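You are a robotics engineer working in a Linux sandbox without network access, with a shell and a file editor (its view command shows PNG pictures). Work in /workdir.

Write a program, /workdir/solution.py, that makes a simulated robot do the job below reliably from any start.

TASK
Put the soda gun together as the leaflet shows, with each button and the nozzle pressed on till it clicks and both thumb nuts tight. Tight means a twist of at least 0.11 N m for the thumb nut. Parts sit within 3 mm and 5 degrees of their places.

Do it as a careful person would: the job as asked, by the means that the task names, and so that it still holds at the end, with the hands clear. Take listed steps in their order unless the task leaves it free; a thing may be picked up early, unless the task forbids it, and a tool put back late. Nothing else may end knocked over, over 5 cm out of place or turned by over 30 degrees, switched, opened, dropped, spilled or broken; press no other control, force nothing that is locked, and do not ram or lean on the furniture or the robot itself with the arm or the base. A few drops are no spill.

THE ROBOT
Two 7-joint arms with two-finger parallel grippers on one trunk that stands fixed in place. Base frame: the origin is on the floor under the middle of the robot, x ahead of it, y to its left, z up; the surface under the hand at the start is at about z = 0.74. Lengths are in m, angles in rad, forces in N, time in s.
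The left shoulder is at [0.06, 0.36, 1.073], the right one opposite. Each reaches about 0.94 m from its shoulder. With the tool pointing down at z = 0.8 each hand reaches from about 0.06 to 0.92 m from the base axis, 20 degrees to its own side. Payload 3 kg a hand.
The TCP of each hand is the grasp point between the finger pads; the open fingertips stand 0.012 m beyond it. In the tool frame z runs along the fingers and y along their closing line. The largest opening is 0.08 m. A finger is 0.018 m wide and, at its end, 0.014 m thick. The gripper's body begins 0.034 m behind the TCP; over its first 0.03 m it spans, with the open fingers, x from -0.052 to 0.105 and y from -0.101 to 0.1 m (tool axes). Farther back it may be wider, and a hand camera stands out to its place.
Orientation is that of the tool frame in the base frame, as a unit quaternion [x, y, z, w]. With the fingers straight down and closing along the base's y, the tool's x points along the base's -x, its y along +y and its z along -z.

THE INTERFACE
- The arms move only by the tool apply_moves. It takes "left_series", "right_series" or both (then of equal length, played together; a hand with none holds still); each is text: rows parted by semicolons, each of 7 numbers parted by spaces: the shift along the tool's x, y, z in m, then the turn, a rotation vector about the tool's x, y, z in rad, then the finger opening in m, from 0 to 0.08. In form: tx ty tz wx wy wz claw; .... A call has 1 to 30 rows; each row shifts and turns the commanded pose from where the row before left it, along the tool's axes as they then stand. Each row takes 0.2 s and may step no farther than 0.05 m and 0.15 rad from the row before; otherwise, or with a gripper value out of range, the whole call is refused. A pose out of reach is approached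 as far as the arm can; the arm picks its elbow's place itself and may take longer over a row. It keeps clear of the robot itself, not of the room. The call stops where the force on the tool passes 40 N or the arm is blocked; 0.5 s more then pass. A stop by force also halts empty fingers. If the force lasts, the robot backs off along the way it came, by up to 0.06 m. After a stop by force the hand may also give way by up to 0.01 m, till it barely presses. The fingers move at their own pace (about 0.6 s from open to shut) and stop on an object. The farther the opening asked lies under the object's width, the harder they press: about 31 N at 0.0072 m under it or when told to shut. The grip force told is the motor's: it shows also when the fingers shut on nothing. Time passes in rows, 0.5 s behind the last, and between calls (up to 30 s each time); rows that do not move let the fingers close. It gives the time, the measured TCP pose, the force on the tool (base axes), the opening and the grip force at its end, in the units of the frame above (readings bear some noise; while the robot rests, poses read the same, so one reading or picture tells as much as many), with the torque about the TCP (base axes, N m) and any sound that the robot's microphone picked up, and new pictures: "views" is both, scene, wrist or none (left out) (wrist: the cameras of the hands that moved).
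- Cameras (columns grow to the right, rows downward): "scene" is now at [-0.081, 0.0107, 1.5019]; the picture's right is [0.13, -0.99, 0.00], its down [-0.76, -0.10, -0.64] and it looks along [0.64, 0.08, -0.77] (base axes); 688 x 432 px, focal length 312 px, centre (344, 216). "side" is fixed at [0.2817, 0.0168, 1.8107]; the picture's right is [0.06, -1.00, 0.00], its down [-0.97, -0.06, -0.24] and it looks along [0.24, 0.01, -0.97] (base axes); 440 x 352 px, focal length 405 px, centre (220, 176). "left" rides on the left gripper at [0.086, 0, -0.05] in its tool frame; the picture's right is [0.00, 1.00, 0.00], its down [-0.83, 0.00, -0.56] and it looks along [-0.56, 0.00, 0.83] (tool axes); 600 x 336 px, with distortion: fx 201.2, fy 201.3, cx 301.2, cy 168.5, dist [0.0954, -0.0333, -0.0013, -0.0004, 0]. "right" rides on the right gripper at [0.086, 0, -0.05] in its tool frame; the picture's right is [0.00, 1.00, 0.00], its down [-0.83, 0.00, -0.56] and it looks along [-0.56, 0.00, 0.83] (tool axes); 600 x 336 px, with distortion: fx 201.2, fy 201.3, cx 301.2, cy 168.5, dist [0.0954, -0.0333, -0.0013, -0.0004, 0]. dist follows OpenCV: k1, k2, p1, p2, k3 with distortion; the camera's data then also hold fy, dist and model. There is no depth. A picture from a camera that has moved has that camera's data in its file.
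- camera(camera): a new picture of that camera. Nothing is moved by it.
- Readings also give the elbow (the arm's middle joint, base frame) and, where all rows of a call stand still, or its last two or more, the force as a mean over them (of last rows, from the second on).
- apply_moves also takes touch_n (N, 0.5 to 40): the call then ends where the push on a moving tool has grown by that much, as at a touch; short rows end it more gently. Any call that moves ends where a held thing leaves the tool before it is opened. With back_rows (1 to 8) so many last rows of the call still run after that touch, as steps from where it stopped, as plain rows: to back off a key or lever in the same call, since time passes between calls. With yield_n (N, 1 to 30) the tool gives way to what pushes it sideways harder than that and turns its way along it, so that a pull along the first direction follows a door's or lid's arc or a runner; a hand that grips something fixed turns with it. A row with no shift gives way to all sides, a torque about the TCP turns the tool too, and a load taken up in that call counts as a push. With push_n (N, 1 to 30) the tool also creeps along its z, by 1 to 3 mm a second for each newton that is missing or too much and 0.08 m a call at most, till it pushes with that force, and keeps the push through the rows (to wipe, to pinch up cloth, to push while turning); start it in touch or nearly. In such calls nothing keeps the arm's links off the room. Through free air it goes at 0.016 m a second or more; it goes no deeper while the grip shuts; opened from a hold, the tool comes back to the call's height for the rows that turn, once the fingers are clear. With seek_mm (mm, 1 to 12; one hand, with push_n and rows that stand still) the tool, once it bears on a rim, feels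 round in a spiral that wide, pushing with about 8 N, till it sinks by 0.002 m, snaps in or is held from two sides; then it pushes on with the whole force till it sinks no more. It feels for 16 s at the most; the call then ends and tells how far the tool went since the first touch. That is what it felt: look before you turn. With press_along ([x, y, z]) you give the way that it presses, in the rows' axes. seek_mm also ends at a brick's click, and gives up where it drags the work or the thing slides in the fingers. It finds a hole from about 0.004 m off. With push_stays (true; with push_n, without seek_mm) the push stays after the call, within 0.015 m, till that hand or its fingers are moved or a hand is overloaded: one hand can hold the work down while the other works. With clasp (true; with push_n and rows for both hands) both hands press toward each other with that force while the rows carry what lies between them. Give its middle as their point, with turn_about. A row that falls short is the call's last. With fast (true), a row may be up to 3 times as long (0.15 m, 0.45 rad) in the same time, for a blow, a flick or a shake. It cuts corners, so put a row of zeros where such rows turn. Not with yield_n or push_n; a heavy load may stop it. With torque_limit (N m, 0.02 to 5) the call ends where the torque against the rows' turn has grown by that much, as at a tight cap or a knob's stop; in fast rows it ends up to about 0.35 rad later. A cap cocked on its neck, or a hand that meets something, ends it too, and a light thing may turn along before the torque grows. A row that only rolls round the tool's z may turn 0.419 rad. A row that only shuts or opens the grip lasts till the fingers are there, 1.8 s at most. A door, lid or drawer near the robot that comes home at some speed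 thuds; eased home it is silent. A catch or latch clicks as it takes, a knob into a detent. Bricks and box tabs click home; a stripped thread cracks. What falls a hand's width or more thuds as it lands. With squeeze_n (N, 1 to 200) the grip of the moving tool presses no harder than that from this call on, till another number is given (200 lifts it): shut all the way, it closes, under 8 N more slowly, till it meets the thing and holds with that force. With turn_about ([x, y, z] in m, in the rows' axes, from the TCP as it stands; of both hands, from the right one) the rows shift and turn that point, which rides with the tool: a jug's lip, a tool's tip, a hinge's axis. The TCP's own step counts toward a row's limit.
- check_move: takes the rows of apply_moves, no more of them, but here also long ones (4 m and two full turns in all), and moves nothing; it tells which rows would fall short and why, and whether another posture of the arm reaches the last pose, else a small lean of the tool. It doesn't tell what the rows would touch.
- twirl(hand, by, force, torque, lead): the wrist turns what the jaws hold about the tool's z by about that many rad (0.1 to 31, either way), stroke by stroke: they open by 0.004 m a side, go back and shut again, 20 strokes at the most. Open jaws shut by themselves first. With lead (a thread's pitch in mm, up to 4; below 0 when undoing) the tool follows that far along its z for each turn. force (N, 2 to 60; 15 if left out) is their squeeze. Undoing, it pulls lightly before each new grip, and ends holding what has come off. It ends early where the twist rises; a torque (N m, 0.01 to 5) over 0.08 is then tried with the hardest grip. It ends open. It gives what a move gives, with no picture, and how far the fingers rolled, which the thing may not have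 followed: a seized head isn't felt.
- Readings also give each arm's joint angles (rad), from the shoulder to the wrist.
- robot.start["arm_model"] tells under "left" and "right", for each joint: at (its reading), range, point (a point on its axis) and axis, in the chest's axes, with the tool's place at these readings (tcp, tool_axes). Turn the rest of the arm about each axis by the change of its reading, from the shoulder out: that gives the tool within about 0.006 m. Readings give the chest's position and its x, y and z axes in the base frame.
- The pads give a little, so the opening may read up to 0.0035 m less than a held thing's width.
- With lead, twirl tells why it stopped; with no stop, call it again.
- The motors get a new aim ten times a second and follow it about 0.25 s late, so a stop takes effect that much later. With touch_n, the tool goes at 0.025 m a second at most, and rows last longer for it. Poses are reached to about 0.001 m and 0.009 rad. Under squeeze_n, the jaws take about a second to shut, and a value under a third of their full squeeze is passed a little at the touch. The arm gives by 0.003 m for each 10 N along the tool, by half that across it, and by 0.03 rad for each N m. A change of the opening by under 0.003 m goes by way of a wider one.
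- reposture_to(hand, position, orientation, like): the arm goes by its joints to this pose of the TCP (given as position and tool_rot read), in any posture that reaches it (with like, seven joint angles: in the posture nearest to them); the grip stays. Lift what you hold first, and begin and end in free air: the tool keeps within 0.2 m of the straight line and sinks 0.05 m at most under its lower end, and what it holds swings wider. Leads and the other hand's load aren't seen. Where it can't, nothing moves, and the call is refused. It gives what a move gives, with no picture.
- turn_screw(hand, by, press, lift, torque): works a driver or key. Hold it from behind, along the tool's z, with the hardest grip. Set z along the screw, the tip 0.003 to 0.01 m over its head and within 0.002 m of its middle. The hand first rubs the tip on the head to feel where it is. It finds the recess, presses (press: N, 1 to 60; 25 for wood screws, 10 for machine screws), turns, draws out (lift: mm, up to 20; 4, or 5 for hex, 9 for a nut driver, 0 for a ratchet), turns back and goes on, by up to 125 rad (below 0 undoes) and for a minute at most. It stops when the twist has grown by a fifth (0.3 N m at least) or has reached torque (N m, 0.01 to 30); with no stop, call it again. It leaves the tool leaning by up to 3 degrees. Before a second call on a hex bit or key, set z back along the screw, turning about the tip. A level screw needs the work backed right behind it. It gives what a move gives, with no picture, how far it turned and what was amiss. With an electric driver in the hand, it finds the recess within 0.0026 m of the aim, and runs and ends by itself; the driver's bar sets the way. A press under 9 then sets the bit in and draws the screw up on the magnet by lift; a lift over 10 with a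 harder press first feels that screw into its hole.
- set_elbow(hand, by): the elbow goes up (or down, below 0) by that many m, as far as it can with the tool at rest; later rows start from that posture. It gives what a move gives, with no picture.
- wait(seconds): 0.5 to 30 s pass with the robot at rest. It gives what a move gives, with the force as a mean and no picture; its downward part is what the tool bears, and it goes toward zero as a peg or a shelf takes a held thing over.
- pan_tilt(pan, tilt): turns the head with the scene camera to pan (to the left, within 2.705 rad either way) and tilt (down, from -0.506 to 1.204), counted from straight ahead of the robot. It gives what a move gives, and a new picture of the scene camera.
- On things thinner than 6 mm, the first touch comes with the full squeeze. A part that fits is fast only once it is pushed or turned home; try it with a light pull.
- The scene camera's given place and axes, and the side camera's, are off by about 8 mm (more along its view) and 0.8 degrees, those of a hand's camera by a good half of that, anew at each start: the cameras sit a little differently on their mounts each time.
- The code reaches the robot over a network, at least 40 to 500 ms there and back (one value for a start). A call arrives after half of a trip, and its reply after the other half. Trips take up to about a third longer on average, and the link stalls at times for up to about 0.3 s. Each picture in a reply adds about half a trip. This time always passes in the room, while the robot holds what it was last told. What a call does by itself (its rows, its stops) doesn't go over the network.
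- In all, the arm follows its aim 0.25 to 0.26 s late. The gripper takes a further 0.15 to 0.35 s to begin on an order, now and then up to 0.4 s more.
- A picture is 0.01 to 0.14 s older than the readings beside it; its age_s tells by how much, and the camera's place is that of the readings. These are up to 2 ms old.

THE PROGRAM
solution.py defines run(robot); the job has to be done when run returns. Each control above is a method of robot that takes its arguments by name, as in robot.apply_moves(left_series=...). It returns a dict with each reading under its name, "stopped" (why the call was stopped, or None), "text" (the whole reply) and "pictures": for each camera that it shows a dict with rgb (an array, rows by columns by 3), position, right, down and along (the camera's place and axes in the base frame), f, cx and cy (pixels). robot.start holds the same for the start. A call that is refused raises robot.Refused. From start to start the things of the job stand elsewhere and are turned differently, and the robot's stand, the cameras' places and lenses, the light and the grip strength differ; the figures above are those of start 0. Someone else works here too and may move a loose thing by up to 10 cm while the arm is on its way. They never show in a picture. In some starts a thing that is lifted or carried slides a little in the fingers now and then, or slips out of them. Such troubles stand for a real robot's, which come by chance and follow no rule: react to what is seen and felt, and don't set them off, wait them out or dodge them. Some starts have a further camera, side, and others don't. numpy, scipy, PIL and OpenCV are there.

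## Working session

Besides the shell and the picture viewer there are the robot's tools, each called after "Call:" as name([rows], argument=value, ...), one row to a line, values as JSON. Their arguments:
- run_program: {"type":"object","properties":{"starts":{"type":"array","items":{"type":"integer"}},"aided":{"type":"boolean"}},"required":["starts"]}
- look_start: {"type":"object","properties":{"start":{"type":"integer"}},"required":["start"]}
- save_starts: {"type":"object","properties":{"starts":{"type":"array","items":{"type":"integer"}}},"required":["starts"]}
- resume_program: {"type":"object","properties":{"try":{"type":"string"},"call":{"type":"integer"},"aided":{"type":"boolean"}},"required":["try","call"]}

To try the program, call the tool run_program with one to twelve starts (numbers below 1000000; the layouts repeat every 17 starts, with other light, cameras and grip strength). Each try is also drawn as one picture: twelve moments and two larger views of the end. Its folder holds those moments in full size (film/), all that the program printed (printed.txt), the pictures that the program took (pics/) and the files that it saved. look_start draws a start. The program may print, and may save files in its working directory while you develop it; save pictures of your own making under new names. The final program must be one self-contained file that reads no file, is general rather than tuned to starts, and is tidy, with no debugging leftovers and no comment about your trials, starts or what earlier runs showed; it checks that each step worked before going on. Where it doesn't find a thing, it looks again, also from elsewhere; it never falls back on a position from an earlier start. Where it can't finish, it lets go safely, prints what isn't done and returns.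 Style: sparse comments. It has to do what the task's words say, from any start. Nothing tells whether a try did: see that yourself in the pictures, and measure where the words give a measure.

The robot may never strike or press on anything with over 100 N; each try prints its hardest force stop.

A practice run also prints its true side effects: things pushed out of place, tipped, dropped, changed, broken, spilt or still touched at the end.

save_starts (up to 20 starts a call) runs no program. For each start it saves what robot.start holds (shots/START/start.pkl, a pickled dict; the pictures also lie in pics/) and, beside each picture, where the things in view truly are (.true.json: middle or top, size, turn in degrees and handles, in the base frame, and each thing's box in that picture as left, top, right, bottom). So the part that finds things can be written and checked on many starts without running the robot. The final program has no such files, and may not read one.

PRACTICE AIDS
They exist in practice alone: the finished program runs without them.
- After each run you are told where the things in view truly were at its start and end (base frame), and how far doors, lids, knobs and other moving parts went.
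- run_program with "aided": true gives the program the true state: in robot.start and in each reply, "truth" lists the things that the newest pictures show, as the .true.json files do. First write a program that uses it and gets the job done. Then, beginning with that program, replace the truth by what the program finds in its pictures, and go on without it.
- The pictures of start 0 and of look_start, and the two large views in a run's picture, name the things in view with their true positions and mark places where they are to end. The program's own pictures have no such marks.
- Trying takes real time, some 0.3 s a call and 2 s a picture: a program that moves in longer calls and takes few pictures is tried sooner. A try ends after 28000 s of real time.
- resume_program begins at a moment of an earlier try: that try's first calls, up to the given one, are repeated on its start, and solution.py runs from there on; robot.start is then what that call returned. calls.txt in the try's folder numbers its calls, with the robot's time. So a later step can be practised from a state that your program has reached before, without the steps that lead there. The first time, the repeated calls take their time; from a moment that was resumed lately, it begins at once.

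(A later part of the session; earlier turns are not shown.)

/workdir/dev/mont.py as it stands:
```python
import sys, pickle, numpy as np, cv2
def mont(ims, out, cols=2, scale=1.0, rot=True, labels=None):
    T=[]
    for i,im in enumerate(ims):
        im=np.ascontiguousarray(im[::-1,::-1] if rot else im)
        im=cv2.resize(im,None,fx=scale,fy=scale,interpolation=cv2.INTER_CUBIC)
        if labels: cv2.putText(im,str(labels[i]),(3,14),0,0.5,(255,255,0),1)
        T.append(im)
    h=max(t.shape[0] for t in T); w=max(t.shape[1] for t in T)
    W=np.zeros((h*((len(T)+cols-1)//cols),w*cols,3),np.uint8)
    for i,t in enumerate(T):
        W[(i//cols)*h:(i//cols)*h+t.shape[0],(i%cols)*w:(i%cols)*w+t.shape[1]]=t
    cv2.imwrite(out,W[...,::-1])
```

```bash
cd /workdir && cat dev/p0_head.py dev/p1_view.py dev/p2_shape.py
```

```text
"""Assemble the soda gun: six buttons, the plate, two thumb nuts and the nozzle."""
from collections import namedtuple

import cv2
import numpy as np
from scipy import ndimage
from scipy.optimize import least_squares
from scipy.spatial import ConvexHull
from scipy.spatial.transform import Rotation

MM = 0.001
UP = np.array([0.0, 0.0, 1.0])
TABLE = 0.74

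# The hand, in its tool frame.
CAMERA_AT = np.array([0.086, 0.0, -0.05])
CAMERA_AXES = np.array([[0.0, -0.8269, -0.5623], [1.0, 0.0, 0.0], [0.0, -0.5623, 0.8269]])
FINGERTIP, PAD_MIDDLE = 0.012, 0.005
OPEN, SHUT = 0.08, 0.0


class Trouble(Exception):
    """A step did not work."""


def spin(yaw):
    return np.array([[np.cos(yaw), -np.sin(yaw), 0], [np.sin(yaw), np.cos(yaw), 0], [0, 0, 1]])


class Pose(namedtuple("Pose", "p yaw pitch roll", defaults=(0.0, 0.0))):
    """A hand with its fingers down. At yaw 0 the camera is on the robot's side; a positive pitch lowers it."""

    @property
    def axes(self):
        return Rotation.from_euler("ZYX", [self.yaw, np.pi - self.pitch, self.roll]).as_matrix()

    def shifted(self, by):
        return self._replace(p=self.p + by)


def wrap(angle, about=0.0):
    return about + (angle - about + np.pi) % (2 * np.pi) - np.pi


def heading(yaw):
    return np.array([np.cos(yaw), np.sin(yaw), 0.0])


def gap(a, b):
    return float(np.hypot(a[0] - b[0], a[1] - b[1]))


# ---------------------------------------------------------------- pictures

WOOD = np.array([1.0, 0.76, 0.5])
ANY = (-999, -998, 998, 999)

# Hue, saturation and brightness against the wood. A span fades in over its first two figures and out over its last two.
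COLOURS = {
    "red": ((-12, -2, 11, 17), (0.15, 0.3, 1, 2), ANY),
    "green": ((65, 95, 140, 165), (0.08, 0.2, 1, 2), ANY),
    "blue": ((195, 215, 235, 250), (0.1, 0.25, 1, 2), ANY),
    "yellow": ((38, 43, 52, 62), (0.25, 0.45, 1, 2), ANY),
    "white": (ANY, (-2, -1, 0.18, 0.36), (0.4, 0.7, 8, 9)),
    "orange": ((13, 19, 25, 29), (0.3, 0.55, 1, 2), ANY),
    "nut": ((31, 36, 56, 66), (0.4, 0.68, 1, 2), ANY),
    "plate": (ANY, (-2, -1, 0.15, 0.33), (0.25, 0.45, 8, 9)),
    "nozzle": (ANY, (-2, -1, 0.15, 0.4), (-2, -1, 0.7, 1.1)),
    "grey": (ANY, (-2, -1, 0.1, 0.45), ANY),
    "wood": ((21, 27, 35, 41), (0.15, 0.27, 0.66, 0.8), (0.1, 0.2, 8, 9)),
}


class View:
    """A hand camera's picture. Its mount holds the camera's errors: shift, turn and the swell of outlines."""

    def __init__(self, picture, opening, mount):
        self.rgb = np.asarray(picture["rgb"], np.float32)
        self.given_at = np.array(picture["position"], float)
        axes = np.array([picture["right"], picture["down"], picture["along"]], float).T
        self.given_axes = Rotation.from_matrix(axes).as_matrix()
        self.focal = np.array([picture["f"], picture.get("fy", picture["f"])], float)
        self.centre = np.array([picture["cx"], picture["cy"]], float) - 0.5
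        self.dist = np.array(picture.get("dist", np.zeros(5)), float)
        self.tool_axes = Rotation.from_matrix(self.given_axes @ CAMERA_AXES.T).as_matrix()
        self.tool_at = self.given_at - self.tool_axes @ CAMERA_AT
        self.mount = mount
        self.follow_mount()

        self.clear = np.ones(self.rgb.shape[:2], np.float32)
        for solid in finger_solids(opening):
            corners = self.project(solid @ self.tool_axes.T + self.tool_at)
            cv2.fillConvexPoly(self.clear, cv2.convexHull(corners.astype(np.int32)), 0)

        # Colours are measured against the table's wood, which takes out the light and the camera's cast.
        smooth = cv2.GaussianBlur(self.rgb, (0, 0), 0.6) + 3
        hsv = cv2.cvtColor(smooth, cv2.COLOR_RGB2HSV)
        warm = (abs(hsv[..., 0] - 30) < 18) & (hsv[..., 1] > 0.3) & (hsv[..., 2] > 30)
        wood = np.median(smooth[warm] / smooth[warm][:, 1:2], 0) * np.median(smooth[warm][:, 1]) if warm.any() else WOOD * 99
        hue, saturation, light = cv2.split(cv2.cvtColor(np.float32(smooth * WOOD / wood), cv2.COLOR_RGB2HSV))
        self.channels, self.layers = ((hue + 30) % 360 - 30, saturation, light), {}

    def layer(self, name):
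        """How well each pixel matches the named colour, from 0 to 1."""
        if name not in self.layers:
            matches = [np.interp(c, span, (0, 1, 1, 0)) for c, span in zip(self.channels, COLOURS[name])]
            self.layers[name] = np.prod(matches, 0).astype(np.float32)
        return self.layers[name]

    def follow_mount(self):
        self.at = self.given_at + self.given_axes @ self.mount[:3]
        self.axes = self.given_axes @ Rotation.from_rotvec(self.mount[3:6]).as_matrix()

    def flat(self, points):
        local = (points - self.at) @ self.axes
        return local[..., :2] / np.maximum(local[..., 2:], 1e-3)

    def project(self, points):
        flat = self.flat(points)
        x, y = flat[..., 0], flat[..., 1]
        k1, k2, p1, p2, k3 = self.dist
        r2 = np.minimum(x * x + y * y, 3.0)
        gain = 1 + r2 * (k1 + r2 * (k2 + r2 * k3))
        bent = np.stack([x * gain + 2 * p1 * x * y + p2 * (r2 + 2 * x * x),
                         y * gain + 2 * p2 * x * y + p1 * (r2 + 2 * y * y)], -1)
        return bent * self.focal + self.centre

    def on_plane(self, pixel, z):
        lens = np.array([[self.focal[0], 0, self.centre[0]], [0, self.focal[1], self.centre[1]], [0, 0, 1]])
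        flat = cv2.undistortPoints(np.array(pixel, float).reshape(1, 1, 2), lens, self.dist)[0, 0]
        ray = self.axes @ np.append(flat, 1.0)
        return self.at + ray * (z - self.at[2]) / min(ray[2], -1e-3)


def sample(image, pixels, method=cv2.INTER_LINEAR):
    """The image at a two-dimensional array of pixels; zero outside."""
    return cv2.remap(image, pixels.astype(np.float32), None, method)


def finger_solids(opening):
    def section(depth, inner, outer, z, side):
        return [(x, side * (opening / 2 + y), z) for x in (depth, -depth) for y in (inner, outer)]

    for side in (1, -1):
        yield np.array(section(0.012, -0.004, 0.016, 0.014, side) + section(0.012, -0.004, 0.018, -0.012, side))
        yield np.array(section(0.012, -0.002, 0.018, -0.008, side) + section(0.02, 0.012, 0.05, -0.05, side))


# ---------------------------------------------------------------- shapes (sizes in mm)

def ring(radius, z, u=0.0, v=0.0):
    angles = np.linspace(0, 2 * np.pi, 40, endpoint=False)
    return np.c_[u + radius * np.cos(angles), v + radius * np.sin(angles), np.full(40, z)] * MM


def post(*profile):
    return np.vstack([ring(radius, z) for radius, z in profile])


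def rod(height, *profile):
    return post(*profile)[:, [2, 0, 1]] + UP * height * MM


def block(us, vs, zs):
    return np.array([(u, v, z) for u in us for v in vs for z in zs]) * MM


def pad(u, v, *profile):
    return np.vstack([ring(radius, z, i * u, j * v) for i in (1, -1) for j in (1, -1) for radius, z in profile])


# A shape is convex solids whose outline is seen, solids that only hide it, and the rims of holes.
Shape = namedtuple("Shape", "solids hiding holes", defaults=([], []))

# In the gun's frame u runs to the spigot and v to the left of that; seats are in the leaflet's order.
SEATS = {"red": (26, -13), "green": (0, -13), "blue": (-26, -13),
         "yellow": (26, 13), "white": (0, 13), "orange": (-26, 13)}
STUDS = [(55, 0), (-55, 0)]

GUN = Shape([pad(56, 18, (9, 28), (11.1, 29), (12, 31), (12, 63), (11.1, 65), (9, 66)),
             rod(47, (11, 68), (11, 81), (10, 82)),
             rod(47, (17.9, -68), (16.8, -160), (14.5, -176)),
             rod(47, (20.1, -119.5), (20.1, -134)),
             block((49.6, -169.3), (35.6, -35.6), (0, 6)),
             block((18.9, 41.9), (58, -58), (0, 6)),
             block((-138.2, -161.4), (58, -58), (0, 6))],
            [rod(47, (14, -170), (14, -210)), block((-140, -120), (26, -26), (0, 35)),
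             block((-55, 40), (26, -26), (0, 30))] + [post((2.6, 67), (2.6, 82)) + [u * MM, 0, 0] for u, _ in STUDS])
BUTTON = Shape([post((7.75, 1), (7.75, 16), (6.8, 17)), post((9.5, 0), (9.5, 1.5))])
NUT = Shape([post((10.3, 10), (11, 10.7), (11, 19.3), (10.3, 20)), post((5.7, 0), (5.7, 10))])
PLATE = Shape([block((66, -66), (29, -29), (6.5, 9))],
              [block((66, -66), (side * 29, side * 25), (0, 6.5)) for side in (1, -1)],
              [ring(8.4, 9, *seat) for seat in SEATS.values()] + [ring(3.1, 9, *stud) for stud in STUDS])
NOZZLE = Shape([rod(25.5, (16.3, -27), (16.3, 3.5), (10.4, 27))])
NOZZLE_REST = Shape([block((-34, 16), (25, -25), (0, 14))])


class Thing:
    """A shape standing at a place."""

    def __init__(self, shape, p, yaw=0.0):
        self.shape, self.p, self.yaw = shape, np.array(p, float), yaw

    def world(self, points):
        return points @ spin(self.yaw).T + self.p

    def local(self, points):
        return (points - self.p) @ spin(self.yaw)

    def point(self, u, v, z):
        return self.world(np.array([u, v, z]) * MM)


def outline(view, thing, others=()):
    """Points of the thing's visible outline (in its own frame), their pixels and outward normals."""
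    def hull(owner, solid):
        flat = view.flat(owner.world(solid)) * view.focal
        order = cv2.convexHull(flat.astype(np.float32), returnPoints=False)[:, 0]
        return solid[order], flat[order]

    shape = thing.shape
    rims = [hull(thing, solid) for solid in shape.solids + shape.holes]
    covers = [hull(owner, solid)[1] for owner in (thing, *others) for solid in owner.shape.solids + owner.shape.hiding]
    found = []
    for index, (corners, flat) in enumerate(rims):
        is_hole = index >= len(shape.solids)
        lengths = np.linalg.norm(np.roll(flat, -1, 0) - flat, axis=1) + 1e-9
        ends = np.cumsum(lengths)
        along = np.linspace(0, ends[-1], min(int(ends[-1] / 2) + 1, 200), endpoint=False)
        side = np.searchsorted(ends, along, "right")
        runs = np.roll(corners, -1, 0)[side] - corners[side]
        points = corners[side] + runs * (1 + (along - ends[side]) / lengths[side])[:, None]
        spots = view.flat(thing.world(points)) * view.focal
        free = np.ones(len(points), bool)
        for other, cover in enumerate(covers):
            own = other < len(shape.solids) + len(shape.hiding)
            if not (own and (is_hole or other == index)):
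                sides = np.roll(cover, -1, 0) - cover
                out = np.c_[sides[:, 1], -sides[:, 0]] / (np.linalg.norm(sides, axis=1)[:, None] + 1e-9)
                free &= (spots @ out.T - (cover * out).sum(1)).max(1) > (1.0 if own else 3.0)
        pixels = view.project(thing.world(points))
        ahead = view.project(thing.world(points + runs * 1e-3)) - pixels
        normals = np.c_[ahead[:, 1], -ahead[:, 0]] / (np.linalg.norm(ahead, axis=1)[:, None] + 1e-12)
        free &= sample(view.clear, (pixels[:, None] + normals[:, None] * [[-3], [3]])).min(1) > 0.99
        found.append((points[free], pixels[free], normals[free] * (-1 if is_hole else 1)))
    return [np.vstack(column) for column in zip(*found)]


def edges(image, pixels, normals, reach):
    """How far along each normal the nearest strong edge lies, and how strong it is."""
    steps = np.arange(-reach - 1, reach + 1.01, 0.25)
    line = pixels[:, None] + steps[:, None] * normals[:, None]
    aside = normals[:, None, ::-1] * [1, -1]
    profile = np.atleast_3d(sum(sample(image, line + k * aside, cv2.INTER_CUBIC) for k in (-1, 0, 1)) / 3)
    slope, steps = np.linalg.norm(profile[:, 6:] - profile[:, :-6], axis=2), steps[3:-3]
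    rows = np.arange(len(pixels))
    peak = np.argmax((slope * np.exp(-0.5 * (steps / reach) ** 2))[:, 1:-1], 1) + 1
    for _ in range(3):
        peak = np.clip(peak + np.sign(slope[rows, peak + 1] - slope[rows, peak - 1]).astype(int)
                       * (np.maximum(slope[rows, peak + 1], slope[rows, peak - 1]) > slope[rows, peak]),
                       1, len(steps) - 2)
    before, top, after = (slope[rows, peak + k] for k in (-1, 0, 1))
    between = np.clip(0.5 * (before - after) / np.minimum(before - 2 * top + after, -1e-6), -1, 1)
    return steps[peak] + 0.25 * between, top


def fit(views, thing, layer, reaches, others=(), mounts=(), lifted=False):
    """Moves the thing (and the given camera mounts) till its outline lies on the pictures' edges,
    first those of the named layer, then the fine ones. Returns the share of the outline that does."""
    def apply(values):
        thing.p, thing.yaw = values[:3].copy(), values[3]
        for index, mount in enumerate(mounts):
            mount[:] = values[4 + 7 * index:11 + 7 * index]
        for view in views:
            view.follow_mount()

    def misses(values, seen, softness):
        apply(values)
        off = np.concatenate([(((view.project(thing.world(points)) - goals) * normals).sum(1) + view.mount[6]) * weights
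                              for view, points, goals, normals, weights in seen])
        return np.r_[np.sign(off) * np.sqrt(np.log1p((off / softness) ** 2)), (values - expected) / spread]

    expected = np.r_[thing.p, thing.yaw, np.zeros(7 * len(mounts))]
    spread = np.r_[0.02, 0.02, 0.02 if lifted else 1e-6, 0.2, ([0.001] * 3 + [0.002] * 3 + [0.1]) * len(mounts)]
    share = 0.0
    for reach in reaches:
        seen, hits = [], []
        for view in views:
            points, pixels, normals = outline(view, thing, others)
            if len(points) > 5:
                off, strength = edges(view.layer(layer) * 100 if reach > 2.5 else view.rgb, pixels, normals, reach)
                seen.append((view, points, pixels + normals * off[:, None], normals, np.clip(strength / 25, 0, 1)))
                hits.append((abs(off - view.mount[6]) < 1) & (strength > 6))
        if not seen:
            return 0.0
        share = np.concatenate(hits).mean()
        values = np.r_[thing.p, thing.yaw, np.ravel(mounts)]
        apply(least_squares(misses, values, x_scale=spread, args=(seen, max(0.4, reach / 5)), max_nfev=8).x)
    return share


def contrast(views, thing, layer, others=()):
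    """How much stronger the layer is just inside the thing's outline than just outside."""
    results = []
    for view in views:
        _, pixels, normals = outline(view, thing, others)
        if len(pixels) > max(8, 0.4 * len(outline(view, thing)[0])):
            across = sample(view.layer(layer), pixels[:, None] + normals[:, None] * [[-3], [-1.5], [1.5], [3]])
            results.append(across[:, :2].mean() - across[:, 2:].mean())
    return sum(results) / max(len(results), min(len(views), 3))
```

```bash
cd /workdir && cat dev/p3_find.py dev/p4_arm.py
```

```text
# ---------------------------------------------------------------- finding things

CELL = 0.002


def grid_over(xs, ys):
    return np.dstack(np.meshgrid(np.arange(*xs, CELL), np.arange(*ys, CELL), 0.0, indexing="ij"))


GRID = grid_over((0.3, 1.06), (-0.54, 0.7))


def from_above(views, layer, height, grid=GRID):
    """Each view's layer on a level plane over the table, masked where it is not seen."""
    maps = []
    for view in views:
        pixels = view.project(grid + UP * (TABLE + height))
        maps.append(np.where(sample(view.clear, pixels) > 0.99, sample(view.layer(layer), pixels), np.nan))
    return np.ma.masked_invalid(maps)


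def heights_of(things, grid=GRID):
    """How high the things stand over the table, cell by cell."""
    heights = np.zeros(grid.shape[:2], np.float32)
    for solid in [thing.world(solid) for thing in things for solid in thing.shape.solids + thing.shape.hiding]:
        footprint = np.zeros(heights.shape, np.uint8)
        corners = (solid - grid[0, 0])[:, 1::-1] / CELL * 16
        cv2.fillConvexPoly(footprint, cv2.convexHull(corners.astype(np.int32)), 1, shift=4)
        faces = ConvexHull(solid).equations
        roof, cells = faces[faces[:, 2] > 0.2], footprint > 0
        tops = (-(grid[cells][:, :2] @ roof[:, :2].T + roof[:, 3]) / roof[:, 2]).min(1)
        heights[cells] = np.maximum(heights[cells], tops - TABLE)
    return heights


def height_at(heights, points):
    cells = np.clip(np.rint((points - GRID[0, 0])[..., :2] / CELL), 0, np.array(heights.shape) - 1).astype(int)
    return heights[cells[..., 0], cells[..., 1]]


def distance_to(cells):
    return cv2.distanceTransform(np.uint8(~cells), cv2.DIST_L2, 3) * CELL


def stencil(shape, yaw):
    """Weights that set the shape's footprint against a band around it."""
    half = int(np.linalg.norm(np.vstack(shape.solids)[:, :2], axis=1).max() / CELL) + 7
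    inside = np.zeros((2 * half + 1,) * 2, np.uint8)
    for index, solid in enumerate(shape.solids + shape.holes):
        corners = ((solid @ spin(yaw).T)[:, 1::-1] / CELL + half) * 16
        cv2.fillConvexPoly(inside, cv2.convexHull(corners.astype(np.int32)), int(index < len(shape.solids)), shift=4)
    band = (inside == 0) & (distance_to(inside > 0) <= 0.009)
    return (inside / inside.sum() - band / band.sum()).astype(np.float32)


def peaks(image, shape, yaws, grid=GRID):
    """The few places where the shape's footprint stands out most in a map: (score, place, yaw)."""
    scores = np.array([cv2.filter2D(image.astype(np.float32), -1, stencil(shape, yaw)) for yaw in yaws])
    best = scores.max(0)
    cells = np.argwhere((best == ndimage.maximum_filter(best, 11)) & (best > 0.15))
    cells = sorted(map(tuple, cells), key=lambda cell: -best[cell])[:4]
    return [(best[cell], grid[cell] + UP * TABLE, yaws[scores[:, cell[0], cell[1]].argmax()]) for cell in cells]


def find_gun(views):
    maps = from_above(views, "grey", 0.047)
    image = maps.min(0).filled(0) * (maps.count(0) > 2)
    best, rating = None, 0.08
    for score, place, yaw in peaks(image, Shape(GUN.solids[:4]), np.radians(np.arange(0, 360, 5))):
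        gun = Thing(GUN, place, yaw)
        score *= fit(views, gun, "grey", (10, 8, 6, 4, 3, 2.5))
        if score > rating:
            best, rating = gun, score
    return best


def find_part(views, name, others, clutter, grid=GRID):
    """The best match for a part of that kind, by its colour and its outline; None if there is no fair one."""
    kind = name.split()[-1]
    shape, height, yaws = SEARCHES.get(kind, (BUTTON, 0.01, [0]))
    maps = from_above(views, kind, height, grid)
    image = maps.sum(0).filled(0) / np.maximum(maps.count(0), min(len(views), 3))
    image[heights_of(others, grid) > 0] = 0
    best, rating = None, 0.12
    for score, place, yaw in peaks(image, shape, yaws, grid):
        if height_at(clutter, place) > 0:
            continue
        for start in (yaw, yaw + np.pi) if kind == "nozzle" else (yaw,):
            thing = Thing(shape, place, start)
            share = fit(views, thing, kind, (6, 4, 3, 2, 1.5), others)
            match = score * contrast(views, thing, kind, others) * (share if len(yaws) > 1 else 1)
            if match > rating and gap(thing.p, place) < 0.012:
                best, rating = thing, match
    return best


def still_there(view, part, name, others):
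    """False if the view should show the part at its place and doesn't."""
    return len(outline(view, part, others)[0]) < 25 or contrast([view], part, name.split()[-1], others) > 0.05


SEARCHES = {"nut": (NUT, 0.015, [0]),
            "plate": (PLATE, 0.009, np.radians(np.arange(0, 180, 5))),
            "nozzle": (NOZZLE, 0.026, np.radians(np.arange(0, 360, 10)))}


def map_leaflets(views, gun):
    """Heights of the leaflets, which lean back from their front edge."""
    paper = from_above(views, "plate", 0.0).mean(0).filled(0) > 0.6
    paper = ndimage.binary_opening(paper & (heights_of([gun]) == 0) & (GRID[..., 0] > 0.6), np.ones((3, 75)))
    return np.minimum(1.4 * CELL * np.cumsum(np.maximum.accumulate(paper, 0), 0), 0.27)


def map_strangers(views, known):
    """Heights of whatever stands on the table apart from the known cells."""
    solid = from_above(views, "wood", 0.03).max(0).filled(1) < 0.6
    solid = ndimage.binary_opening(solid & (distance_to(known) > 0.035) & (GRID[..., 0] > 0.4), np.ones((3, 3)))
    return 0.07 * (distance_to(solid) < 0.008)


# ---------------------------------------------------------------- arms

STILL = np.zeros(6)


class Link:
    """The robot and its newest reply."""

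    def __init__(self, robot):
        self.robot, self.reply = robot, robot.start

    def call(self, name, **arguments):
        try:
            self.reply = getattr(self.robot, name)(**arguments)
        except self.robot.Refused as refusal:
            raise Trouble(f"refused: {refusal}") from refusal
        return self.reply


class Arm:
    """One arm, steered from its measured pose."""

    def __init__(self, link, side):
        self.link, self.side = link, side
        self.sign = 1 if side == "left" else -1
        self.shoulder = np.array([0.06, 0.36 * self.sign, 1.073])
        self.rest = Pose(np.array([0.4, 0.39 * self.sign, 1.15]), 0.0)
        self.claw = OPEN
        self.mount = np.zeros(7)
        self.offset, self.skew = np.zeros(3), np.eye(3)

    def read(self, name):
        return np.array(self.link.reply[f"{self.side}_{name}"], float)

    @property
    def at(self):
        return self.read("position") + self.offset

    @property
    def axes(self):
        return self.skew @ Rotation.from_quat(self.read("tool_rot")).as_matrix()

    @property
    def width(self):
        return float(self.read("gripper_width"))

    @property
    def pose(self):
        axes = self.axes
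        wrist_yaw = self.bearing(self.at) + self.sign * self.read("joint angles")[6]
        yaw = wrap(np.arctan2(-axes[1, 0], -axes[0, 0]), wrist_yaw)
        return Pose(self.at, yaw, -np.arcsin(axes[2, 0]), np.arctan2(-axes[2, 1], -axes[2, 2]))

    def bearing(self, p):
        return float(np.arctan2(p[1] - self.shoulder[1], p[0] - self.shoulder[0]))

    def twist(self, pose):
        """About what the last joint reads in that pose; it goes from -3.65 to 2.08."""
        return wrap(self.sign * (pose.yaw - self.bearing(pose.p)), -np.pi / 4)

    def spare_reach(self, pose):
        fingers = pose.axes[:, 2]
        flange = pose.p - 0.207 * fingers - self.shoulder
        along = flange @ fingers
        return 0.719 - np.hypot(along, np.linalg.norm(flange - along * fingers) - 0.088)

    def within_reach(self, pose, spare=0.02):
        """The pose, drawn toward the shoulder as far as needed."""
        return pose.shifted(heading(self.bearing(pose.p)) * min(self.spare_reach(pose) - spare, 0))

    def strain(self, pose):
        """How awkward the pose is: 1 at the end of the reach or of the wrist's turn, or by the other arm's rest."""
        return (np.interp(self.spare_reach(pose), (0.002, 0.007, 0.02, 0.06), (1, 0.3, 0.05, 0))
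                + np.interp(self.twist(pose), (-3.3, -2.6, -0.3, 1.5, 1.9), (1, 0.05, 0, 0.04, 1))
                + np.interp(gap(pose.p, self.rest.p * [1, -1, 1]), (0.27, 0.35, 0.6), (1, 0.15, 0)))

    def way(self, start, goal, step):
        """Poses along a straight line, turning the way that the last joint allows."""
        angles = np.array(start[1:])
        turn = np.array([self.bearing(goal.p) + self.sign * self.twist(goal), goal.pitch, goal.roll]) - angles
        count = int(np.linalg.norm(goal.p - start.p) / step + abs(turn).sum() / 0.14) + 1
        spare = min(self.spare_reach(start), self.spare_reach(goal), 0.02) - 0.001
        return [self.within_reach(Pose(start.p + share * (goal.p - start.p), *angles + share * turn), spare)
                for share in np.arange(1, count + 1) / count]

    def play(self, rows, **options):
        series = "; ".join(" ".join(f"{v:.5f}" for v in (*row, self.claw)) for row in rows)
        return self.link.call("apply_moves", **{f"{self.side}_series": series}, **options)

    def rows_to(self, goal, step):
        at, axes, rows = self.at, self.axes, []
        for pose in self.way(self.pose, goal, step):
            rows.append([*axes.T @ (pose.p - at), *Rotation.from_matrix(axes.T @ pose.axes).as_rotvec()])
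            at, axes = pose.p, pose.axes
        return rows + [STILL]

    def move(self, goal, **options):
        """Goes in a straight line and comes to rest."""
        rows = self.rows_to(goal, 0.04)
        for first in range(0, len(rows), 30):
            stopped = self.play(rows[first:first + 30], **options)["stopped"]
            if stopped:
                raise Trouble(f"the {self.side} arm was stopped: {stopped}")

    def miss(self, goal):
        turn = Rotation.from_matrix(self.axes.T @ goal.axes).magnitude()
        return max(np.linalg.norm(goal.p - self.at), 0.06 * turn)

    def go(self, goal, within=0.006, **options):
        """Moves, and corrects what is left."""
        for _ in range(8 if within < 0.002 else 3):
            if self.miss(goal) < within:
                return
            self.move(goal, **options)
        if self.miss(goal) > within + 0.002:
            raise Trouble(f"the {self.side} arm does not reach {goal.p.round(3)}")

    def straighten(self, goal=None):
        """Goes by the joints to the goal, or stays, with the elbow over the line from shoulder to wrist."""
        pose, like = goal or self.pose, self.read("joint angles")
        like[[0, 2, 4, 6]] = -self.sign * self.bearing(pose.p), 0, 0, self.twist(pose)
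        turn = Rotation.from_matrix(self.skew.T @ pose.axes).as_quat()
        try:
            self.link.call("reposture_to", hand=self.side, position=(pose.p - self.offset).tolist(),
                           orientation=turn.tolist(), like=like.tolist())
        except Trouble:
            self.link.call("set_elbow", hand=self.side, by=0.3)

    def set_claw(self, opening):
        self.claw = opening
        self.play([STILL] * 3)

    def feel_to(self, goal, force):
        """Goes on till the goal or a touch; tells whether it touched."""
        rows = self.rows_to(goal, 0.01)
        return bool(self.play(rows, touch_n=force)["stopped"])

    def press(self, way, force, seek):
        """Feels for the fit, pushes home and eases off again; tells whether something clicked."""
        reply = self.play([STILL] * 3, push_n=force, seek_mm=seek, press_along=(self.axes.T @ way).round(4).tolist())
        clicked = "snap" in str(reply.get("heard"))
        self.ease(way)
        return clicked

    def ease(self, way):
        give = 0.00015 * (1 + (way @ self.axes[:, 2]) ** 2)
        for _ in range(5):
            push = -self.read("force") @ way
            if push > 2.5:
                self.play([[*self.axes.T @ way * (1 - push) * give, 0, 0, 0], STILL, STILL])

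    def look(self):
        picture = self.play([STILL], views="wrist")["pictures"].get(self.side)
        if picture is None:
            picture = self.link.robot.camera(camera=self.side)["pictures"][self.side]
        view = View(picture, self.width, self.mount)
        # A picture tells the pose more finely than the readings do.
        self.offset = view.tool_at - self.read("position")
        self.skew = view.tool_axes @ Rotation.from_quat(self.read("tool_rot")).as_matrix().T
        return view
```

```bash
cd /workdir && cat dev/p5_plan.py dev/p6_bench.py
```

```text
# ---------------------------------------------------------------- choosing grips

# How a part is held: the TCP's place ahead of and over the part's foot, and the hand's lean.
Hold = namedtuple("Hold", "ahead height pitch roll cost")
Plan = namedtuple("Plan", "cost arm hold take put")

NUTS = ["front nut", "rear nut"]
ORDER = [*SEATS, "plate", *NUTS, "nozzle"]
# The width read on a part, and the opening on the way to it.
GRIPS = {"button": (0.0145, 0.032), "nut": (0.021, 0.038), "plate": (0.057, OPEN), "nozzle": (0.0303, 0.056)}
PITCHES = (0, 0.1, -0.1, 0.2, -0.2, 0.3, -0.3, 0.4, -0.4, -0.5, -0.6)


def kind_of(name):
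    return "button" if name in SEATS else name.split()[-1]


def seat_of(gun, name):
    """The part as it stands when it is home."""
    if name == "nozzle":
        return Thing(NOZZLE, gun.point(95, 0, 21.5), gun.yaw)
    if name == "plate":
        return Thing(PLATE, gun.point(0, 0, 66), gun.yaw)
    if name in SEATS:
        return Thing(BUTTON, gun.point(*SEATS[name], 67.5), gun.yaw)
    return Thing(NUT, gun.point(*STUDS[NUTS.index(name)], 75), gun.yaw)


def holds_for(kind, seated):
    """The holds that suit a part, the best first. Those for the gun are fewer than those for shifting it."""
    if kind == "nozzle":
        return [Hold(0.003, 0.0325, pitch, 0, 0) for pitch in (0.42, 0.36)]
    if kind == "plate":
        holds = [Hold(ahead, 0.015 + 0.009 * abs(pitch), pitch, 0, abs(pitch) + 3 * abs(ahead))
                 for pitch in PITCHES[:7] for ahead in (0, 0.02, -0.02, 0.04, -0.04)]
    else:
        height, pitches = (0.0195, [0] if seated else PITCHES) if kind == "nut" else (0.0165, PITCHES)
        holds = [Hold(0, height + higher + 0.004 * abs(pitch) + 0.016 * abs(roll), pitch, roll,
                      abs(pitch) * (1 if seated else 0.4) + abs(roll) + 15 * higher)
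                 for pitch in pitches for roll in ([0] if seated else (0, 0.2, -0.2)) for higher in (0, 0.003)]
    return sorted(holds, key=lambda hold: hold.cost)


def yaws_for(kind, seated):
    """The hand's yaws against the part's. Over the gun a button is held aslant, between its neighbours."""
    if kind in ("nozzle", "plate"):
        return [np.pi] if kind == "nozzle" else [0, np.pi]
    return np.radians(np.arange(45, 360, 90) if seated and kind == "button" else np.arange(0, 360, 10))


def hand_on(thing, hold, yaw):
    pose = Pose(thing.p + heading(yaw) * hold.ahead + UP * hold.height, yaw, hold.pitch, hold.roll)
    return pose.shifted(-PAD_MIDDLE * pose.axes[:, 2] * [1, 1, 0])


def points_near(heights, p, radius=0.16):
    """Points on the tops and sides of what stands around p."""
    cells = (np.linalg.norm(GRID[..., :2] - p[:2], axis=2) < radius) & (heights > 0)
    feet = cv2.erode(heights, np.ones((3, 3), np.uint8))
    steep = cells & (heights - feet > 0.004)
    cells[1::2] = cells[:, 1::2] = False
    points = [GRID[cells] + UP * heights[cells, None]]
    for depth in np.arange(0, 0.09, 0.005):
        steep &= heights - depth > feet
        points.append(GRID[steep] + UP * (heights[steep, None] - depth))
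    return np.vstack(points) + UP * TABLE


def hand_boxes(opening):
    """The hand as boxes that run on backward: x from and to, half the width, and z of the front."""
    return [(-0.009, 0.009, opening / 2 + 0.014, FINGERTIP), (-0.011, 0.011, opening / 2 + 0.026, -0.01),
            (-0.021, 0.021, 0.103, -0.034), (-0.053, 0, 0.017, -0.044), (0.072, 0.108, 0.017, -0.047),
            (0, 0.08, 0.007, -0.06), (-0.046, 0.046, 0.095, -0.1)]


def clearance(points, pose, opening):
    """The hand's distance from the points, and its body's from the table."""
    axes = pose.axes
    x, y, z = axes.T @ (points - pose.p).T
    least = 0.05
    for back, front, wide, lead in hand_boxes(opening):
        outside = np.array([np.maximum(back - x, x - front), abs(y) - wide, z - lead]).clip(0)
        least = np.sqrt((outside ** 2).sum(0).min(initial=least ** 2))
        if lead < -0.02:
            lowest = min(axes[2] @ (end, side, lead) for end in (back, front) for side in (wide, -wide))
            least = min(least, max(pose.p[2] + lowest - TABLE, 0))
    return least


def best_pose(arm, thing, hold, yaws, points, opening):
    """The easiest pose of that arm on the thing, and its cost; a cost of 1 rules it out."""
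    best = (1.0, None)
    for yaw in yaws:
        pose = hand_on(thing, hold, thing.yaw + yaw)
        cost = arm.strain(pose)
        if cost < best[0]:
            cost += np.interp(clearance(points, pose, opening), (0.0005, 0.003, 0.008, 0.025), (1, 0.35, 0.08, 0))
            best = min(best, (cost, pose), key=lambda pair: pair[0])
    return best


def choose_plan(arms, kind, part, heights, target, target_heights, seated, limit=1.0):
    """The best way for one arm to bring the part to the target; None if all cost more than the limit."""
    around, beyond = points_near(heights, part.p), points_near(target_heights, target.p)
    best, opening = None, GRIPS[kind][1]
    for hold in holds_for(kind, seated):
        for arm in arms:
            if hold.cost < limit:
                put_cost, put = best_pose(arm, target, hold, yaws_for(kind, seated), beyond, opening)
                if hold.cost + put_cost < limit:
                    take_cost, take = best_pose(arm, part, hold, yaws_for(kind, False), around, opening)
                    if hold.cost + put_cost + take_cost < limit:
                        limit = hold.cost + put_cost + take_cost
                        best = Plan(limit, arm, hold, take, put)
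    return best


# ---------------------------------------------------------------- the table

TRAVEL_HEIGHT = 0.14
SURVEY = [(0.52, 0.25, -0.5), (0.52, 0.02, -0.5), (0.68, 0.04, -0.3), (0.68, 0.25, -0.4)]


def aloft(pose):
    return pose.shifted(UP * max(TABLE + TRAVEL_HEIGHT - pose.p[2], 0))


class Bench:
    """What is known to stand on the table, and getting about over it."""

    def __init__(self, robot):
        link = Link(robot)
        self.arms = [Arm(link, "right"), Arm(link, "left")]
        self.gun, self.loose, self.fitted = None, {}, {}
        self.clutter = np.zeros(GRID.shape[:2], np.float32)

    def things(self, but=None):
        return [self.gun, *self.fitted.values(), *(part for name, part in self.loose.items() if name != but)]

    def heights(self, but=None):
        rests = [Thing(NOZZLE_REST, part.p, part.yaw) for name, part in self.loose.items() if name == "nozzle"]
        return np.maximum(self.clutter, heights_of(self.things(but) + rests))

    def travel(self, arm, goal):
        """Takes the other arm out of the way, and this one up, across and down to the goal."""
        for other in self.arms:
            if other is not arm:
                self.park(other)
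        self.cross(arm, goal)

    def park(self, arm):
        if arm.miss(arm.rest) > 0.03:
            self.cross(arm, arm.within_reach(aloft(arm.pose).shifted(UP * 0.03), 0.1))
            arm.straighten(arm.rest)
            arm.go(arm.rest)

    def cross(self, arm, goal):
        route = [aloft(arm.pose), aloft(goal)]
        blocked = distance_to(self.clutter > TRAVEL_HEIGHT) < 0.125
        if any(height_at(blocked, pose.p) for pose in arm.way(*route, 0.02)):
            edge = GRID[blocked][:, 0].min()
            route[1:1] = [pose.shifted([min(edge - pose.p[0], 0), 0, 0]) for pose in route]
        for pose in route:
            arm.go(pose)
        if abs(arm.read("joint angles")[2]) > 0.4:
            arm.straighten()
        arm.go(goal)

    def look_from(self, arm, poses):
        views = []
        for pose in poses:
            self.travel(arm, arm.within_reach(pose))
            views.append(arm.look())
        return views

    def survey(self, shift=(0, 0)):
        return [view for arm in self.arms for view in self.look_from(arm, [
            Pose(np.array([x + shift[0], (y + shift[1]) * arm.sign, 1.03]), 0, pitch) for x, y, pitch in SURVEY])]

    def circle_gun(self):
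        over = self.gun.point(-20, 0, 150)
        return [view for arm in self.arms for view in self.look_from(arm, [
            Pose(over, arm.bearing(over) + arm.sign * turn, pitch)
            for turn, pitch in ((1.4, 0), (0, 0.25), (-1.2, -0.25), (-2.4, 0))])]

    def learn(self):
        """Finds the gun, uses it to measure how the hand cameras sit, and finds the parts."""
        mounts = [arm.mount for arm in self.arms]
        views = self.survey()
        self.gun = find_gun(views)
        if self.gun is None:
            views = self.survey((-0.06, 0.1))
            self.gun = find_gun(views)
        if self.gun is None:
            raise Trouble("the gun is not in sight")
        fit(views, self.gun, "grey", (5, 4, 3, 2, 2, 1.5), mounts=mounts)
        self.clutter = map_leaflets(views, self.gun)
        views += self.circle_gun()
        if fit(views, self.gun, "grey", (6, 4, 3, 2, 2, 1.5, 1.5), mounts=mounts) < 0.6:
            raise Trouble("the gun can't be measured")
        self.clutter = map_leaflets(views, self.gun)
        self.take_stock(views)
        self.clutter = np.maximum(self.clutter, map_strangers(views, self.heights() > 0))

    def take_stock(self, views):
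        self.loose = {}
        for name in ("nozzle", "plate", *SEATS, *NUTS):
            part = None if name in self.fitted else find_part(views, name, self.things(), self.clutter)
            if part is not None:
                self.loose[name] = part
        nuts = [name for name in NUTS if name in self.loose]
        self.loose.update(zip(nuts, sorted(map(self.loose.get, nuts), key=lambda nut: -self.gun.local(nut.p)[0])))

    def search(self, name):
        """Looks the table over again, then from other places."""
        views = self.survey()
        self.take_stock(views)
        if name not in self.loose:
            self.take_stock(views + self.circle_gun() + self.survey((-0.06, 0.1)))
        if name not in self.loose:
            raise Trouble("it is not in sight")

    def viewpoints(self, arm, p, yaw):
        """Two poses that show the place from different sides, without glare and out of the hand's shadow."""
        heights, points, choices = self.heights(), points_near(self.clutter, p, 0.3), []
        for way in arm.bearing(p) + arm.sign * np.arange(-2.6, 1.5, 0.4):
            for side in (0.1, -0.1):
                wanted = aloft(Pose(p + spin(way) @ (0.065, side, 0), way, -0.25))
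                pose = arm.within_reach(wanted)
                eye = pose.p + pose.axes @ CAMERA_AT
                rays = np.linspace(p + ring(10, 12)[::5], eye, 60)
                hidden = (height_at(heights, rays) > rays[..., 2] - TABLE).any(0).mean()
                cost = (5 * hidden + 30 * gap(pose.p, wanted.p) + 5 * arm.strain(pose)
                        + 10 * (clearance(points, pose, OPEN) < 0.02) + 0.3 * abs(wrap(way - yaw)))
                choices.append((cost, eye, pose))
        _, eye, last = min(choices, key=lambda choice: choice[0])
        return min(choices, key=lambda choice: choice[0] + 25 * max(0.14 - gap(choice[1], eye), 0))[2], last

    def sight(self, name, plan):
        """Looks at the part from close by, and notes where it is now."""
        x, y, _ = place = self.loose.pop(name).p
        views = self.look_from(plan.arm, self.viewpoints(plan.arm, place, plan.take.yaw))
        for span in (0.1 if name in ("plate", "nozzle") else 0.03, 0.2):
            part = find_part(views, name, self.things(), self.clutter, grid_over((x - span, x + span), (y - span, y + span)))
            if part is not None:
                self.loose[name] = part
                return True
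        return False

    def free_spot(self, name):
        """The part as it would stand at a roomy place that both arms reach."""
        room = distance_to(self.heights(name) > 0)
        spots = grid_over((0.44, 0.6), (-0.25, 0.25)).reshape(-1, 3) + UP * TABLE
        worth = height_at(room, spots).clip(0, 0.09 if name == "plate" else 0.06) - 0.05 * abs(spots[:, 1])
        return Thing(seat_of(self.gun, name).shape, spots[(worth + 0.02 * spots[:, 0]).argmax()], self.gun.yaw)
```

```bash
cd /workdir && cat dev/p7_job.py dev/dbg.py dev/data.py dev/e10.py
```

```text
# ---------------------------------------------------------------- the job

class Job(Bench):
    def __init__(self, robot):
        super().__init__(robot)
        self.held = None

    def plan_for(self, name):
        """A plan that brings the part to its seat, or else to a handier place; and which of the two it is."""
        kind, part, heights = kind_of(name), self.loose[name], self.heights(name)
        around_seat = np.where(heights_of([self.gun, *self.fitted.values()]) > 0, 0, heights)
        direct = choose_plan(self.arms, kind, part, heights, seat_of(self.gun, name), around_seat, True)
        limit = direct.cost - 0.3 if direct else 1.0
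        relay = choose_plan(self.arms, kind, part, heights, self.free_spot(name), heights, False, limit)
        if not direct and not relay:
            raise Trouble("no hand can get at it")
        return relay or direct, not relay

    def fetch(self, name):
        """Takes the part in such a way that it can go straight to its seat."""
        doubted = False
        for _ in range(7):
            if name not in self.loose:
                self.search(name)
            before = self.loose[name]
            plan, direct = self.plan_for(name)
            plan.arm.claw = GRIPS[kind_of(name)][1]
            if not self.sight(name, plan):
                continue
            part = self.loose[name]
            turn = {"plate": wrap(2 * (part.yaw - before.yaw)) / 2, "nozzle": wrap(part.yaw - before.yaw)}.get(name, 0)
            if gap(part.p, before.p) > 0.004 or abs(turn) > 0.08:
                continue
            plan = plan._replace(take=hand_on(part, plan.hold, plan.take.yaw + turn))
            if not self.approach(name, plan) and not doubted:
                doubted = True
                continue
            self.grasp(name, plan)
            if direct:
                return plan
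            self.set_down()
        raise Trouble("it can't be fetched")

    def approach(self, name, plan):
        """Brings the open hand just over the part; tells whether the part is still there."""
        self.travel(plan.arm, plan.take.shifted(UP * 0.08))
        plan.arm.go(plan.take.shifted(UP * 0.03), 0.001, touch_n=8)
        return still_there(plan.arm.look(), self.loose[name], name, self.things(name))

    def grasp(self, name, plan):
        plan.arm.go(plan.take, 0.001, touch_n=8)
        plan.arm.set_claw(SHUT)
        self.held = name, plan
        self.check_grip()
        del self.loose[name]

    def check_grip(self):
        name, plan = self.held
        if abs(plan.arm.width - GRIPS[kind_of(name)][0]) > 0.003:
            raise Trouble(f"the fingers are {plan.arm.width / MM:.1f} mm apart")

    def bring_over(self, pose):
        self.travel(self.held[1].arm, pose)
        self.check_grip()

    def let_go(self, opening):
        arm = self.held[1].arm
        arm.set_claw(opening)
        self.held = None
        arm.move(arm.pose.shifted(UP * 0.04))

    def set_down(self):
        name, plan = self.held
        kind, spot = kind_of(name), self.free_spot(name)
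        around = points_near(self.heights(name), spot.p)
        _, pose = best_pose(plan.arm, spot, plan.hold, yaws_for(kind, False), around, GRIPS[kind][1])
        if pose is None:
            raise Trouble("there is no room to put it down")
        self.bring_over(pose.shifted(UP * 0.025))
        plan.arm.feel_to(pose.shifted(-UP * (0.012 if name == "nozzle" else 0.003)), 5)
        plan.arm.ease(-UP)
        self.let_go(GRIPS[kind][1])
        self.loose[name] = spot

    def mount_button(self, name, plan):
        arm = plan.arm
        self.bring_over(plan.put.shifted(UP * 0.03))
        arm.go(plan.put.shifted(UP * 0.02), 0.001, touch_n=6)
        arm.go(plan.put.shifted(UP * 0.0115), 0.0007, touch_n=6)
        if not any(arm.press(-UP, force, 4) for force in (20, 26, 26)):
            raise Trouble("it did not click")
        self.let_go(0.022)

    def mount_plate(self, name, plan):
        arm, seat = plan.arm, seat_of(self.gun, name)
        self.bring_over(plan.put.shifted(UP * 0.05))
        view = arm.look()
        plate = Thing(PLATE, seat.p + arm.at - plan.put.p, seat.yaw + wrap(arm.pose.yaw - plan.put.yaw))
        if fit([view], plate, "plate", (6, 4, 3, 2, 1.5), lifted=True) < 0.5:
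            raise Trouble("it has slipped in the fingers")
        put = Pose(seat.world(plate.local(arm.at)), arm.pose.yaw + seat.yaw - plate.yaw, plan.hold.pitch)
        arm.go(put.shifted(UP * 0.022), 0.0006, touch_n=6)
        arm.feel_to(put.shifted(-UP * 0.002), 5)
        if arm.at[2] > put.p[2] + 0.0015:
            arm.press(-UP, 10, 3)
        arm.ease(-UP)
        if arm.at[2] > put.p[2] + 0.002:
            raise Trouble("it does not go down over the buttons")
        self.let_go(0.072)

    def mount_nut(self, name, plan):
        arm = plan.arm
        self.bring_over(plan.put.shifted(UP * 0.03))
        arm.go(plan.put.shifted(UP * 0.011), 0.0006, touch_n=6)
        arm.press(-UP, 8, 3)
        if arm.at[2] > plan.put.p[2] + 0.0065:
            raise Trouble("it does not go onto the stud")
        self.held = None
        rolled = 0.0
        for _ in range(8):
            reply = arm.link.call("twirl", hand=arm.side, by=15, force=15, torque=0.14, lead=0.8)
            rolled += float(reply["fingers rolled"])
            if "torque asked for" in str(reply["stopped"]) and float(reply["fingers rolled"]) < 1:
                break
        arm.claw = 0.038
        arm.move(arm.pose.shifted(UP * 0.04))
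        if rolled < 20:
            raise Trouble("it does not turn down")

    def mount_nozzle(self, name, plan):
        arm, out = plan.arm, heading(self.gun.yaw)
        self.bring_over(plan.put.shifted(out * 0.024 + UP * 0.06))
        arm.go(plan.put.shifted(out * 0.024), 0.001, touch_n=8)
        arm.go(plan.put.shifted(out * 0.018), 0.0007, touch_n=8)
        if not any(arm.press(-out, force, 4) for force in (26, 30, 30)):
            raise Trouble("it did not click")
        self.let_go(GRIPS[name][1])

    def recover(self):
        """Puts down what is held, and lifts the hands."""
        if self.held and self.held[1].arm.width > 0.005:
            self.set_down()
        self.held = None
        for arm in self.arms:
            arm.go(aloft(arm.pose))

    def assemble(self):
        self.learn()
        for name in ORDER:
            for attempt in range(4):
                try:
                    getattr(self, "mount_" + kind_of(name))(name, self.fetch(name))
                    self.fitted[name] = seat_of(self.gun, name)
                    break
                except Trouble as trouble:
                    print(f"{name}: {trouble}")
                    self.recover()
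            else:
                return


def run(robot):
    job = Job(robot)
    try:
        job.assemble()
    except Trouble as trouble:
        print(f"Stopped: {trouble}")
    for arm in job.arms:
        try:
            job.park(arm)
        except Trouble as trouble:
            print(trouble)
    left = [name for name in ORDER if name not in job.fitted]
    print("Not done: " + ", ".join(left) if left else "The soda gun is assembled.")


# ======== development only
import pickle, time, traceback
_LOG = open('log.txt', 'w'); _VIEWS = []; _T = {}
def _log(*a): print(*a, file=_LOG, flush=True)
def _r(v, k=1000): return (np.asarray(v, float) * k).round(1).tolist()
_call = Link.call
def _logged(self, name, **a):
    r = _call(self, name, **a)
    self.n = getattr(self, 'n', 0) + 1
    side = a.get('hand') or ('left' if 'left_series' in a else 'right')
    ex = {k: v for k, v in a.items() if 'series' not in k and k not in ('hand', 'position', 'orientation', 'like', 'press_along')}
    ser = a.get(side + '_series', '')
    more = {k: r[k] for k in r if k in ('heard', 'fingers rolled', 'strokes') or 'first touch' in k}
    _log(f"#{self.n} t{r['time']:.0f} {side[0]} {name[:5]} {ser.count(';') + 1} {ex or ''} p{_r(np.array(r[side + '_position']) - UP * TABLE)} F{_r(r[side + '_force'], 1)} w{r[side + '_gripper_width'] * 1000:.1f} j{r[side + '_joint angles'][2]:.1f} e{r[side + '_elbow'][1]:.2f} {more or ''} {(r['stopped'] or '').split('; the commanded')[0][-70:]}")
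    if 'truth' in r and r.get('pictures'):
        for t in r['truth']:
            if any(k in t['name'] for k in ('button', 'nut', 'nozzle')):
                key = (t['name'], *np.round(t['centre'], 3), t['tilt'])
                if not any(k[0] == key[0] and np.abs(np.subtract(k[1:4], key[1:4])).max() < .0015 and abs(k[4] - key[4]) < 2 for k in _T):
                    _T[key] = 1; _log('   truth', t['name'], t['centre'], 'tilt', t['tilt'], 'yaw', t['yaw'])
    return r
Link.call = _logged
_look = Arm.look
def _looked(self):
    v = _look(self)
    _VIEWS.append(dict(n=self.link.n, side=self.side, pic=self.link.reply['pictures'][self.side], width=self.width, truth=self.link.reply.get('truth')))
    return v
Arm.look = _looked
def _wrap(cls, name, show=lambda self, a, r: ''):
    f = getattr(cls, name)
    def g(self, *a):
        _log('>>', name, *[x for x in a if isinstance(x, str)])
        try:
            r = f(self, *a)
        except Trouble as e:
            _log('!!', name, e); raise
        s = show(self, a, r)
        if s: _log('<<', name, s)
        return r
    setattr(cls, name, g)
_pl = lambda p: f"cost {p.cost:.2f} {p.arm.side} {tuple(round(float(x), 4) for x in p.hold)} take {_r(p.take.p - UP * TABLE)} {p.take.yaw:.2f} put {_r(p.put.p - UP * TABLE)} {p.put.yaw:.2f}"
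_wrap(Job, 'learn', lambda s, a, r: f"gun {_r(s.gun.p)} {np.degrees(s.gun.yaw):.2f} mounts {[_r(x.mount) for x in s.arms]}")
_wrap(Job, 'take_stock', lambda s, a, r: str({n: _r(p.p[:2]) for n, p in s.loose.items()}))
_wrap(Job, 'plan_for', lambda s, a, r: _pl(r[0]) + f" direct {r[1]}")
_wrap(Job, 'sight', lambda s, a, r: f"{r} {_r(s.loose[a[0]].p) if r else ''}")
_wrap(Job, 'approach', lambda s, a, r: f'{a[0]} {r}')
for _n in dir(Job):
    if _n.startswith('mount_') or _n in ('grasp', 'set_down', 'recover', 'search', 'inspect'): _wrap(Job, _n)
_fit = fit
def fit(views, thing, *a, **k):
    p0, y0 = thing.p.copy(), thing.yaw
    r = _fit(views, thing, *a, **k)
    if k and k.get('lifted'): _log('   fit', a[0], f'{r:.2f}', _r(thing.p - p0), f'{np.degrees(thing.yaw - y0):.2f}')
    return r
_init = Job.__init__
def _inited(self, robot):
    _init(self, robot); _T2.append(self)
_T2 = []
Job.__init__ = _inited
_run = run
def run(robot):
    try:
        _run(robot)
    finally:
        j = _T2[0]
        pickle.dump(dict(views=_VIEWS, gun=j.gun and (j.gun.p, j.gun.yaw), mounts={a.side: a.mount for a in j.arms}, clutter=j.clutter.astype(np.float16)), open('views.pkl', 'wb'))
        if j.gun: print('gun', _r(j.gun.p[:2]), round(np.degrees(j.gun.yaw), 2), 'cpu', round(time.process_time()))
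import sys, glob, pickle, json, numpy as np, cv2
sys.path.insert(0,'/workdir/dev')
from mont import mont
np.set_printoptions(suppress=True,linewidth=200,precision=4)
def survey(s):
    return pickle.load(open(glob.glob(f'/workdir/runs/00[789]_start{s}/shots.pkl')[0],'rb'))
def truth(s):
    T={}
    for sh in survey(s):
        for t in sh['truth']:
            T[(t['name'],round(t['centre'][0],2),round(t['centre'][1],2))]=t
    return list(T.values())
def load(*parts):
    ns={}
    exec(compile(''.join(open(f).read() for f in sorted(glob.glob('/workdir/dev/p[0-9]_*.py'))),'sol','exec'),ns)
    return ns
def run_views(name):
    f=glob.glob(f'/workdir/runs/{name}*/views.pkl')[0]
    return pickle.load(open(f,'rb'))
def view_at(S,D,n):
    e=[v for v in D['views'] if v['n']<=n][-1]
    return S['View'](e['pic'],e['width'],D['mounts'][e['side']]),e
def draw(S,v,things,im=None,col=(0,255,0),k=1):
    im=cv2.resize(np.uint8(v.rgb if im is None else im),None,fx=k,fy=k,interpolation=cv2.INTER_CUBIC)
    for t in things:
        for p in S['outline'](v,t)[1]:
            cv2.circle(im,tuple(int(round(x)) for x in (p+.5)*k-.5),0,col,-1)
    return im
def sights(run):
    """(name, found, [call numbers of its views])"""
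    out=[]; cur=None
    for l in open(glob.glob(f'/workdir/runs/{run}*/log.txt')[0]):
        if l.startswith('>> sight'): cur=[l[9:].strip(),None,[]]
        elif cur and "'views'" in l: cur[2].append(int(l.split()[0][1:]))
        elif cur and l.startswith('<< sight'): cur[1]=l.split()[2]=='True'; out.append(cur); cur=None
        elif l.startswith('!!'): cur=None
    return out

def _assemble(self):
    self.learn()
    rng = np.random.default_rng(int(self.gun.p[0] * 1e6) % 1000)
    spots = [(x, y) for x in (0.47, 0.56) for y in (-0.2, -0.1, 0.0, 0.1, 0.2)]
    done = []
    for name in [*SEATS, *NUTS, 'nozzle']:
        try:
            spot = self.free_spot(name)
            plan = choose_plan(self.arms, kind_of(name), self.loose[name], self.heights(name), spot, self.heights(name), False, 0.6)
            if not plan: continue
            arm = plan.arm; arm.claw = GRIPS[kind_of(name)][1]
            self.approach(name, plan); self.grasp(name, plan)
            yaw = arm.bearing(spot.p) - arm.sign * rng.uniform(0.8, 2.0)
            self.bring_over(Pose(spot.p + UP * 0.14, yaw, 0.0))
            arm.go(Pose(spot.p + UP * rng.uniform(0.075, 0.11), yaw, -rng.uniform(1.1, 1.45)))
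            arm.set_claw(0.05); self.held = None
            arm.go(Pose(spot.p + UP * 0.14, yaw, -0.3))
            arm.look()
            t = [t for t in arm.link.reply['truth'] if t['name'] in (name + ' button', 'thumb nut' if 'nut' in name else name)]
            if not t: continue
            t = min(t, key=lambda t: gap(t['centre'], spot.p))
            p = np.array([*t['centre'][:2], TABLE])
            print(name, t['tilt'], round(gap(p, spot.p), 3), end='; ')
            if not (0.36 < p[0] < 0.8 and abs(p[1]) < 0.35 and t['centre'][2] < 0.79): continue
            arm.claw = GRIPS[kind_of(name)][1]
            arm = self.arms[int(p[1] > 0)]
            _log('>> sight', name)
            self.look_from(arm, self.viewpoints(arm, p, arm.bearing(p)))
            for turn, side in ((-1.6, 0.11), (-1.6, -0.11)):
                way = arm.bearing(p) + arm.sign * turn
                self.look_from(arm, [Pose(p + spin(way) @ (0.04, side, 0.115), way, 0.0)])
            _log('<< sight True')
            self.loose[name] = Thing(seat_of(self.gun, name).shape, p)
        except Trouble as e:
            print(name, e); self.held = None; self.loose.pop(name, None)
Job.assemble = _assemble
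```

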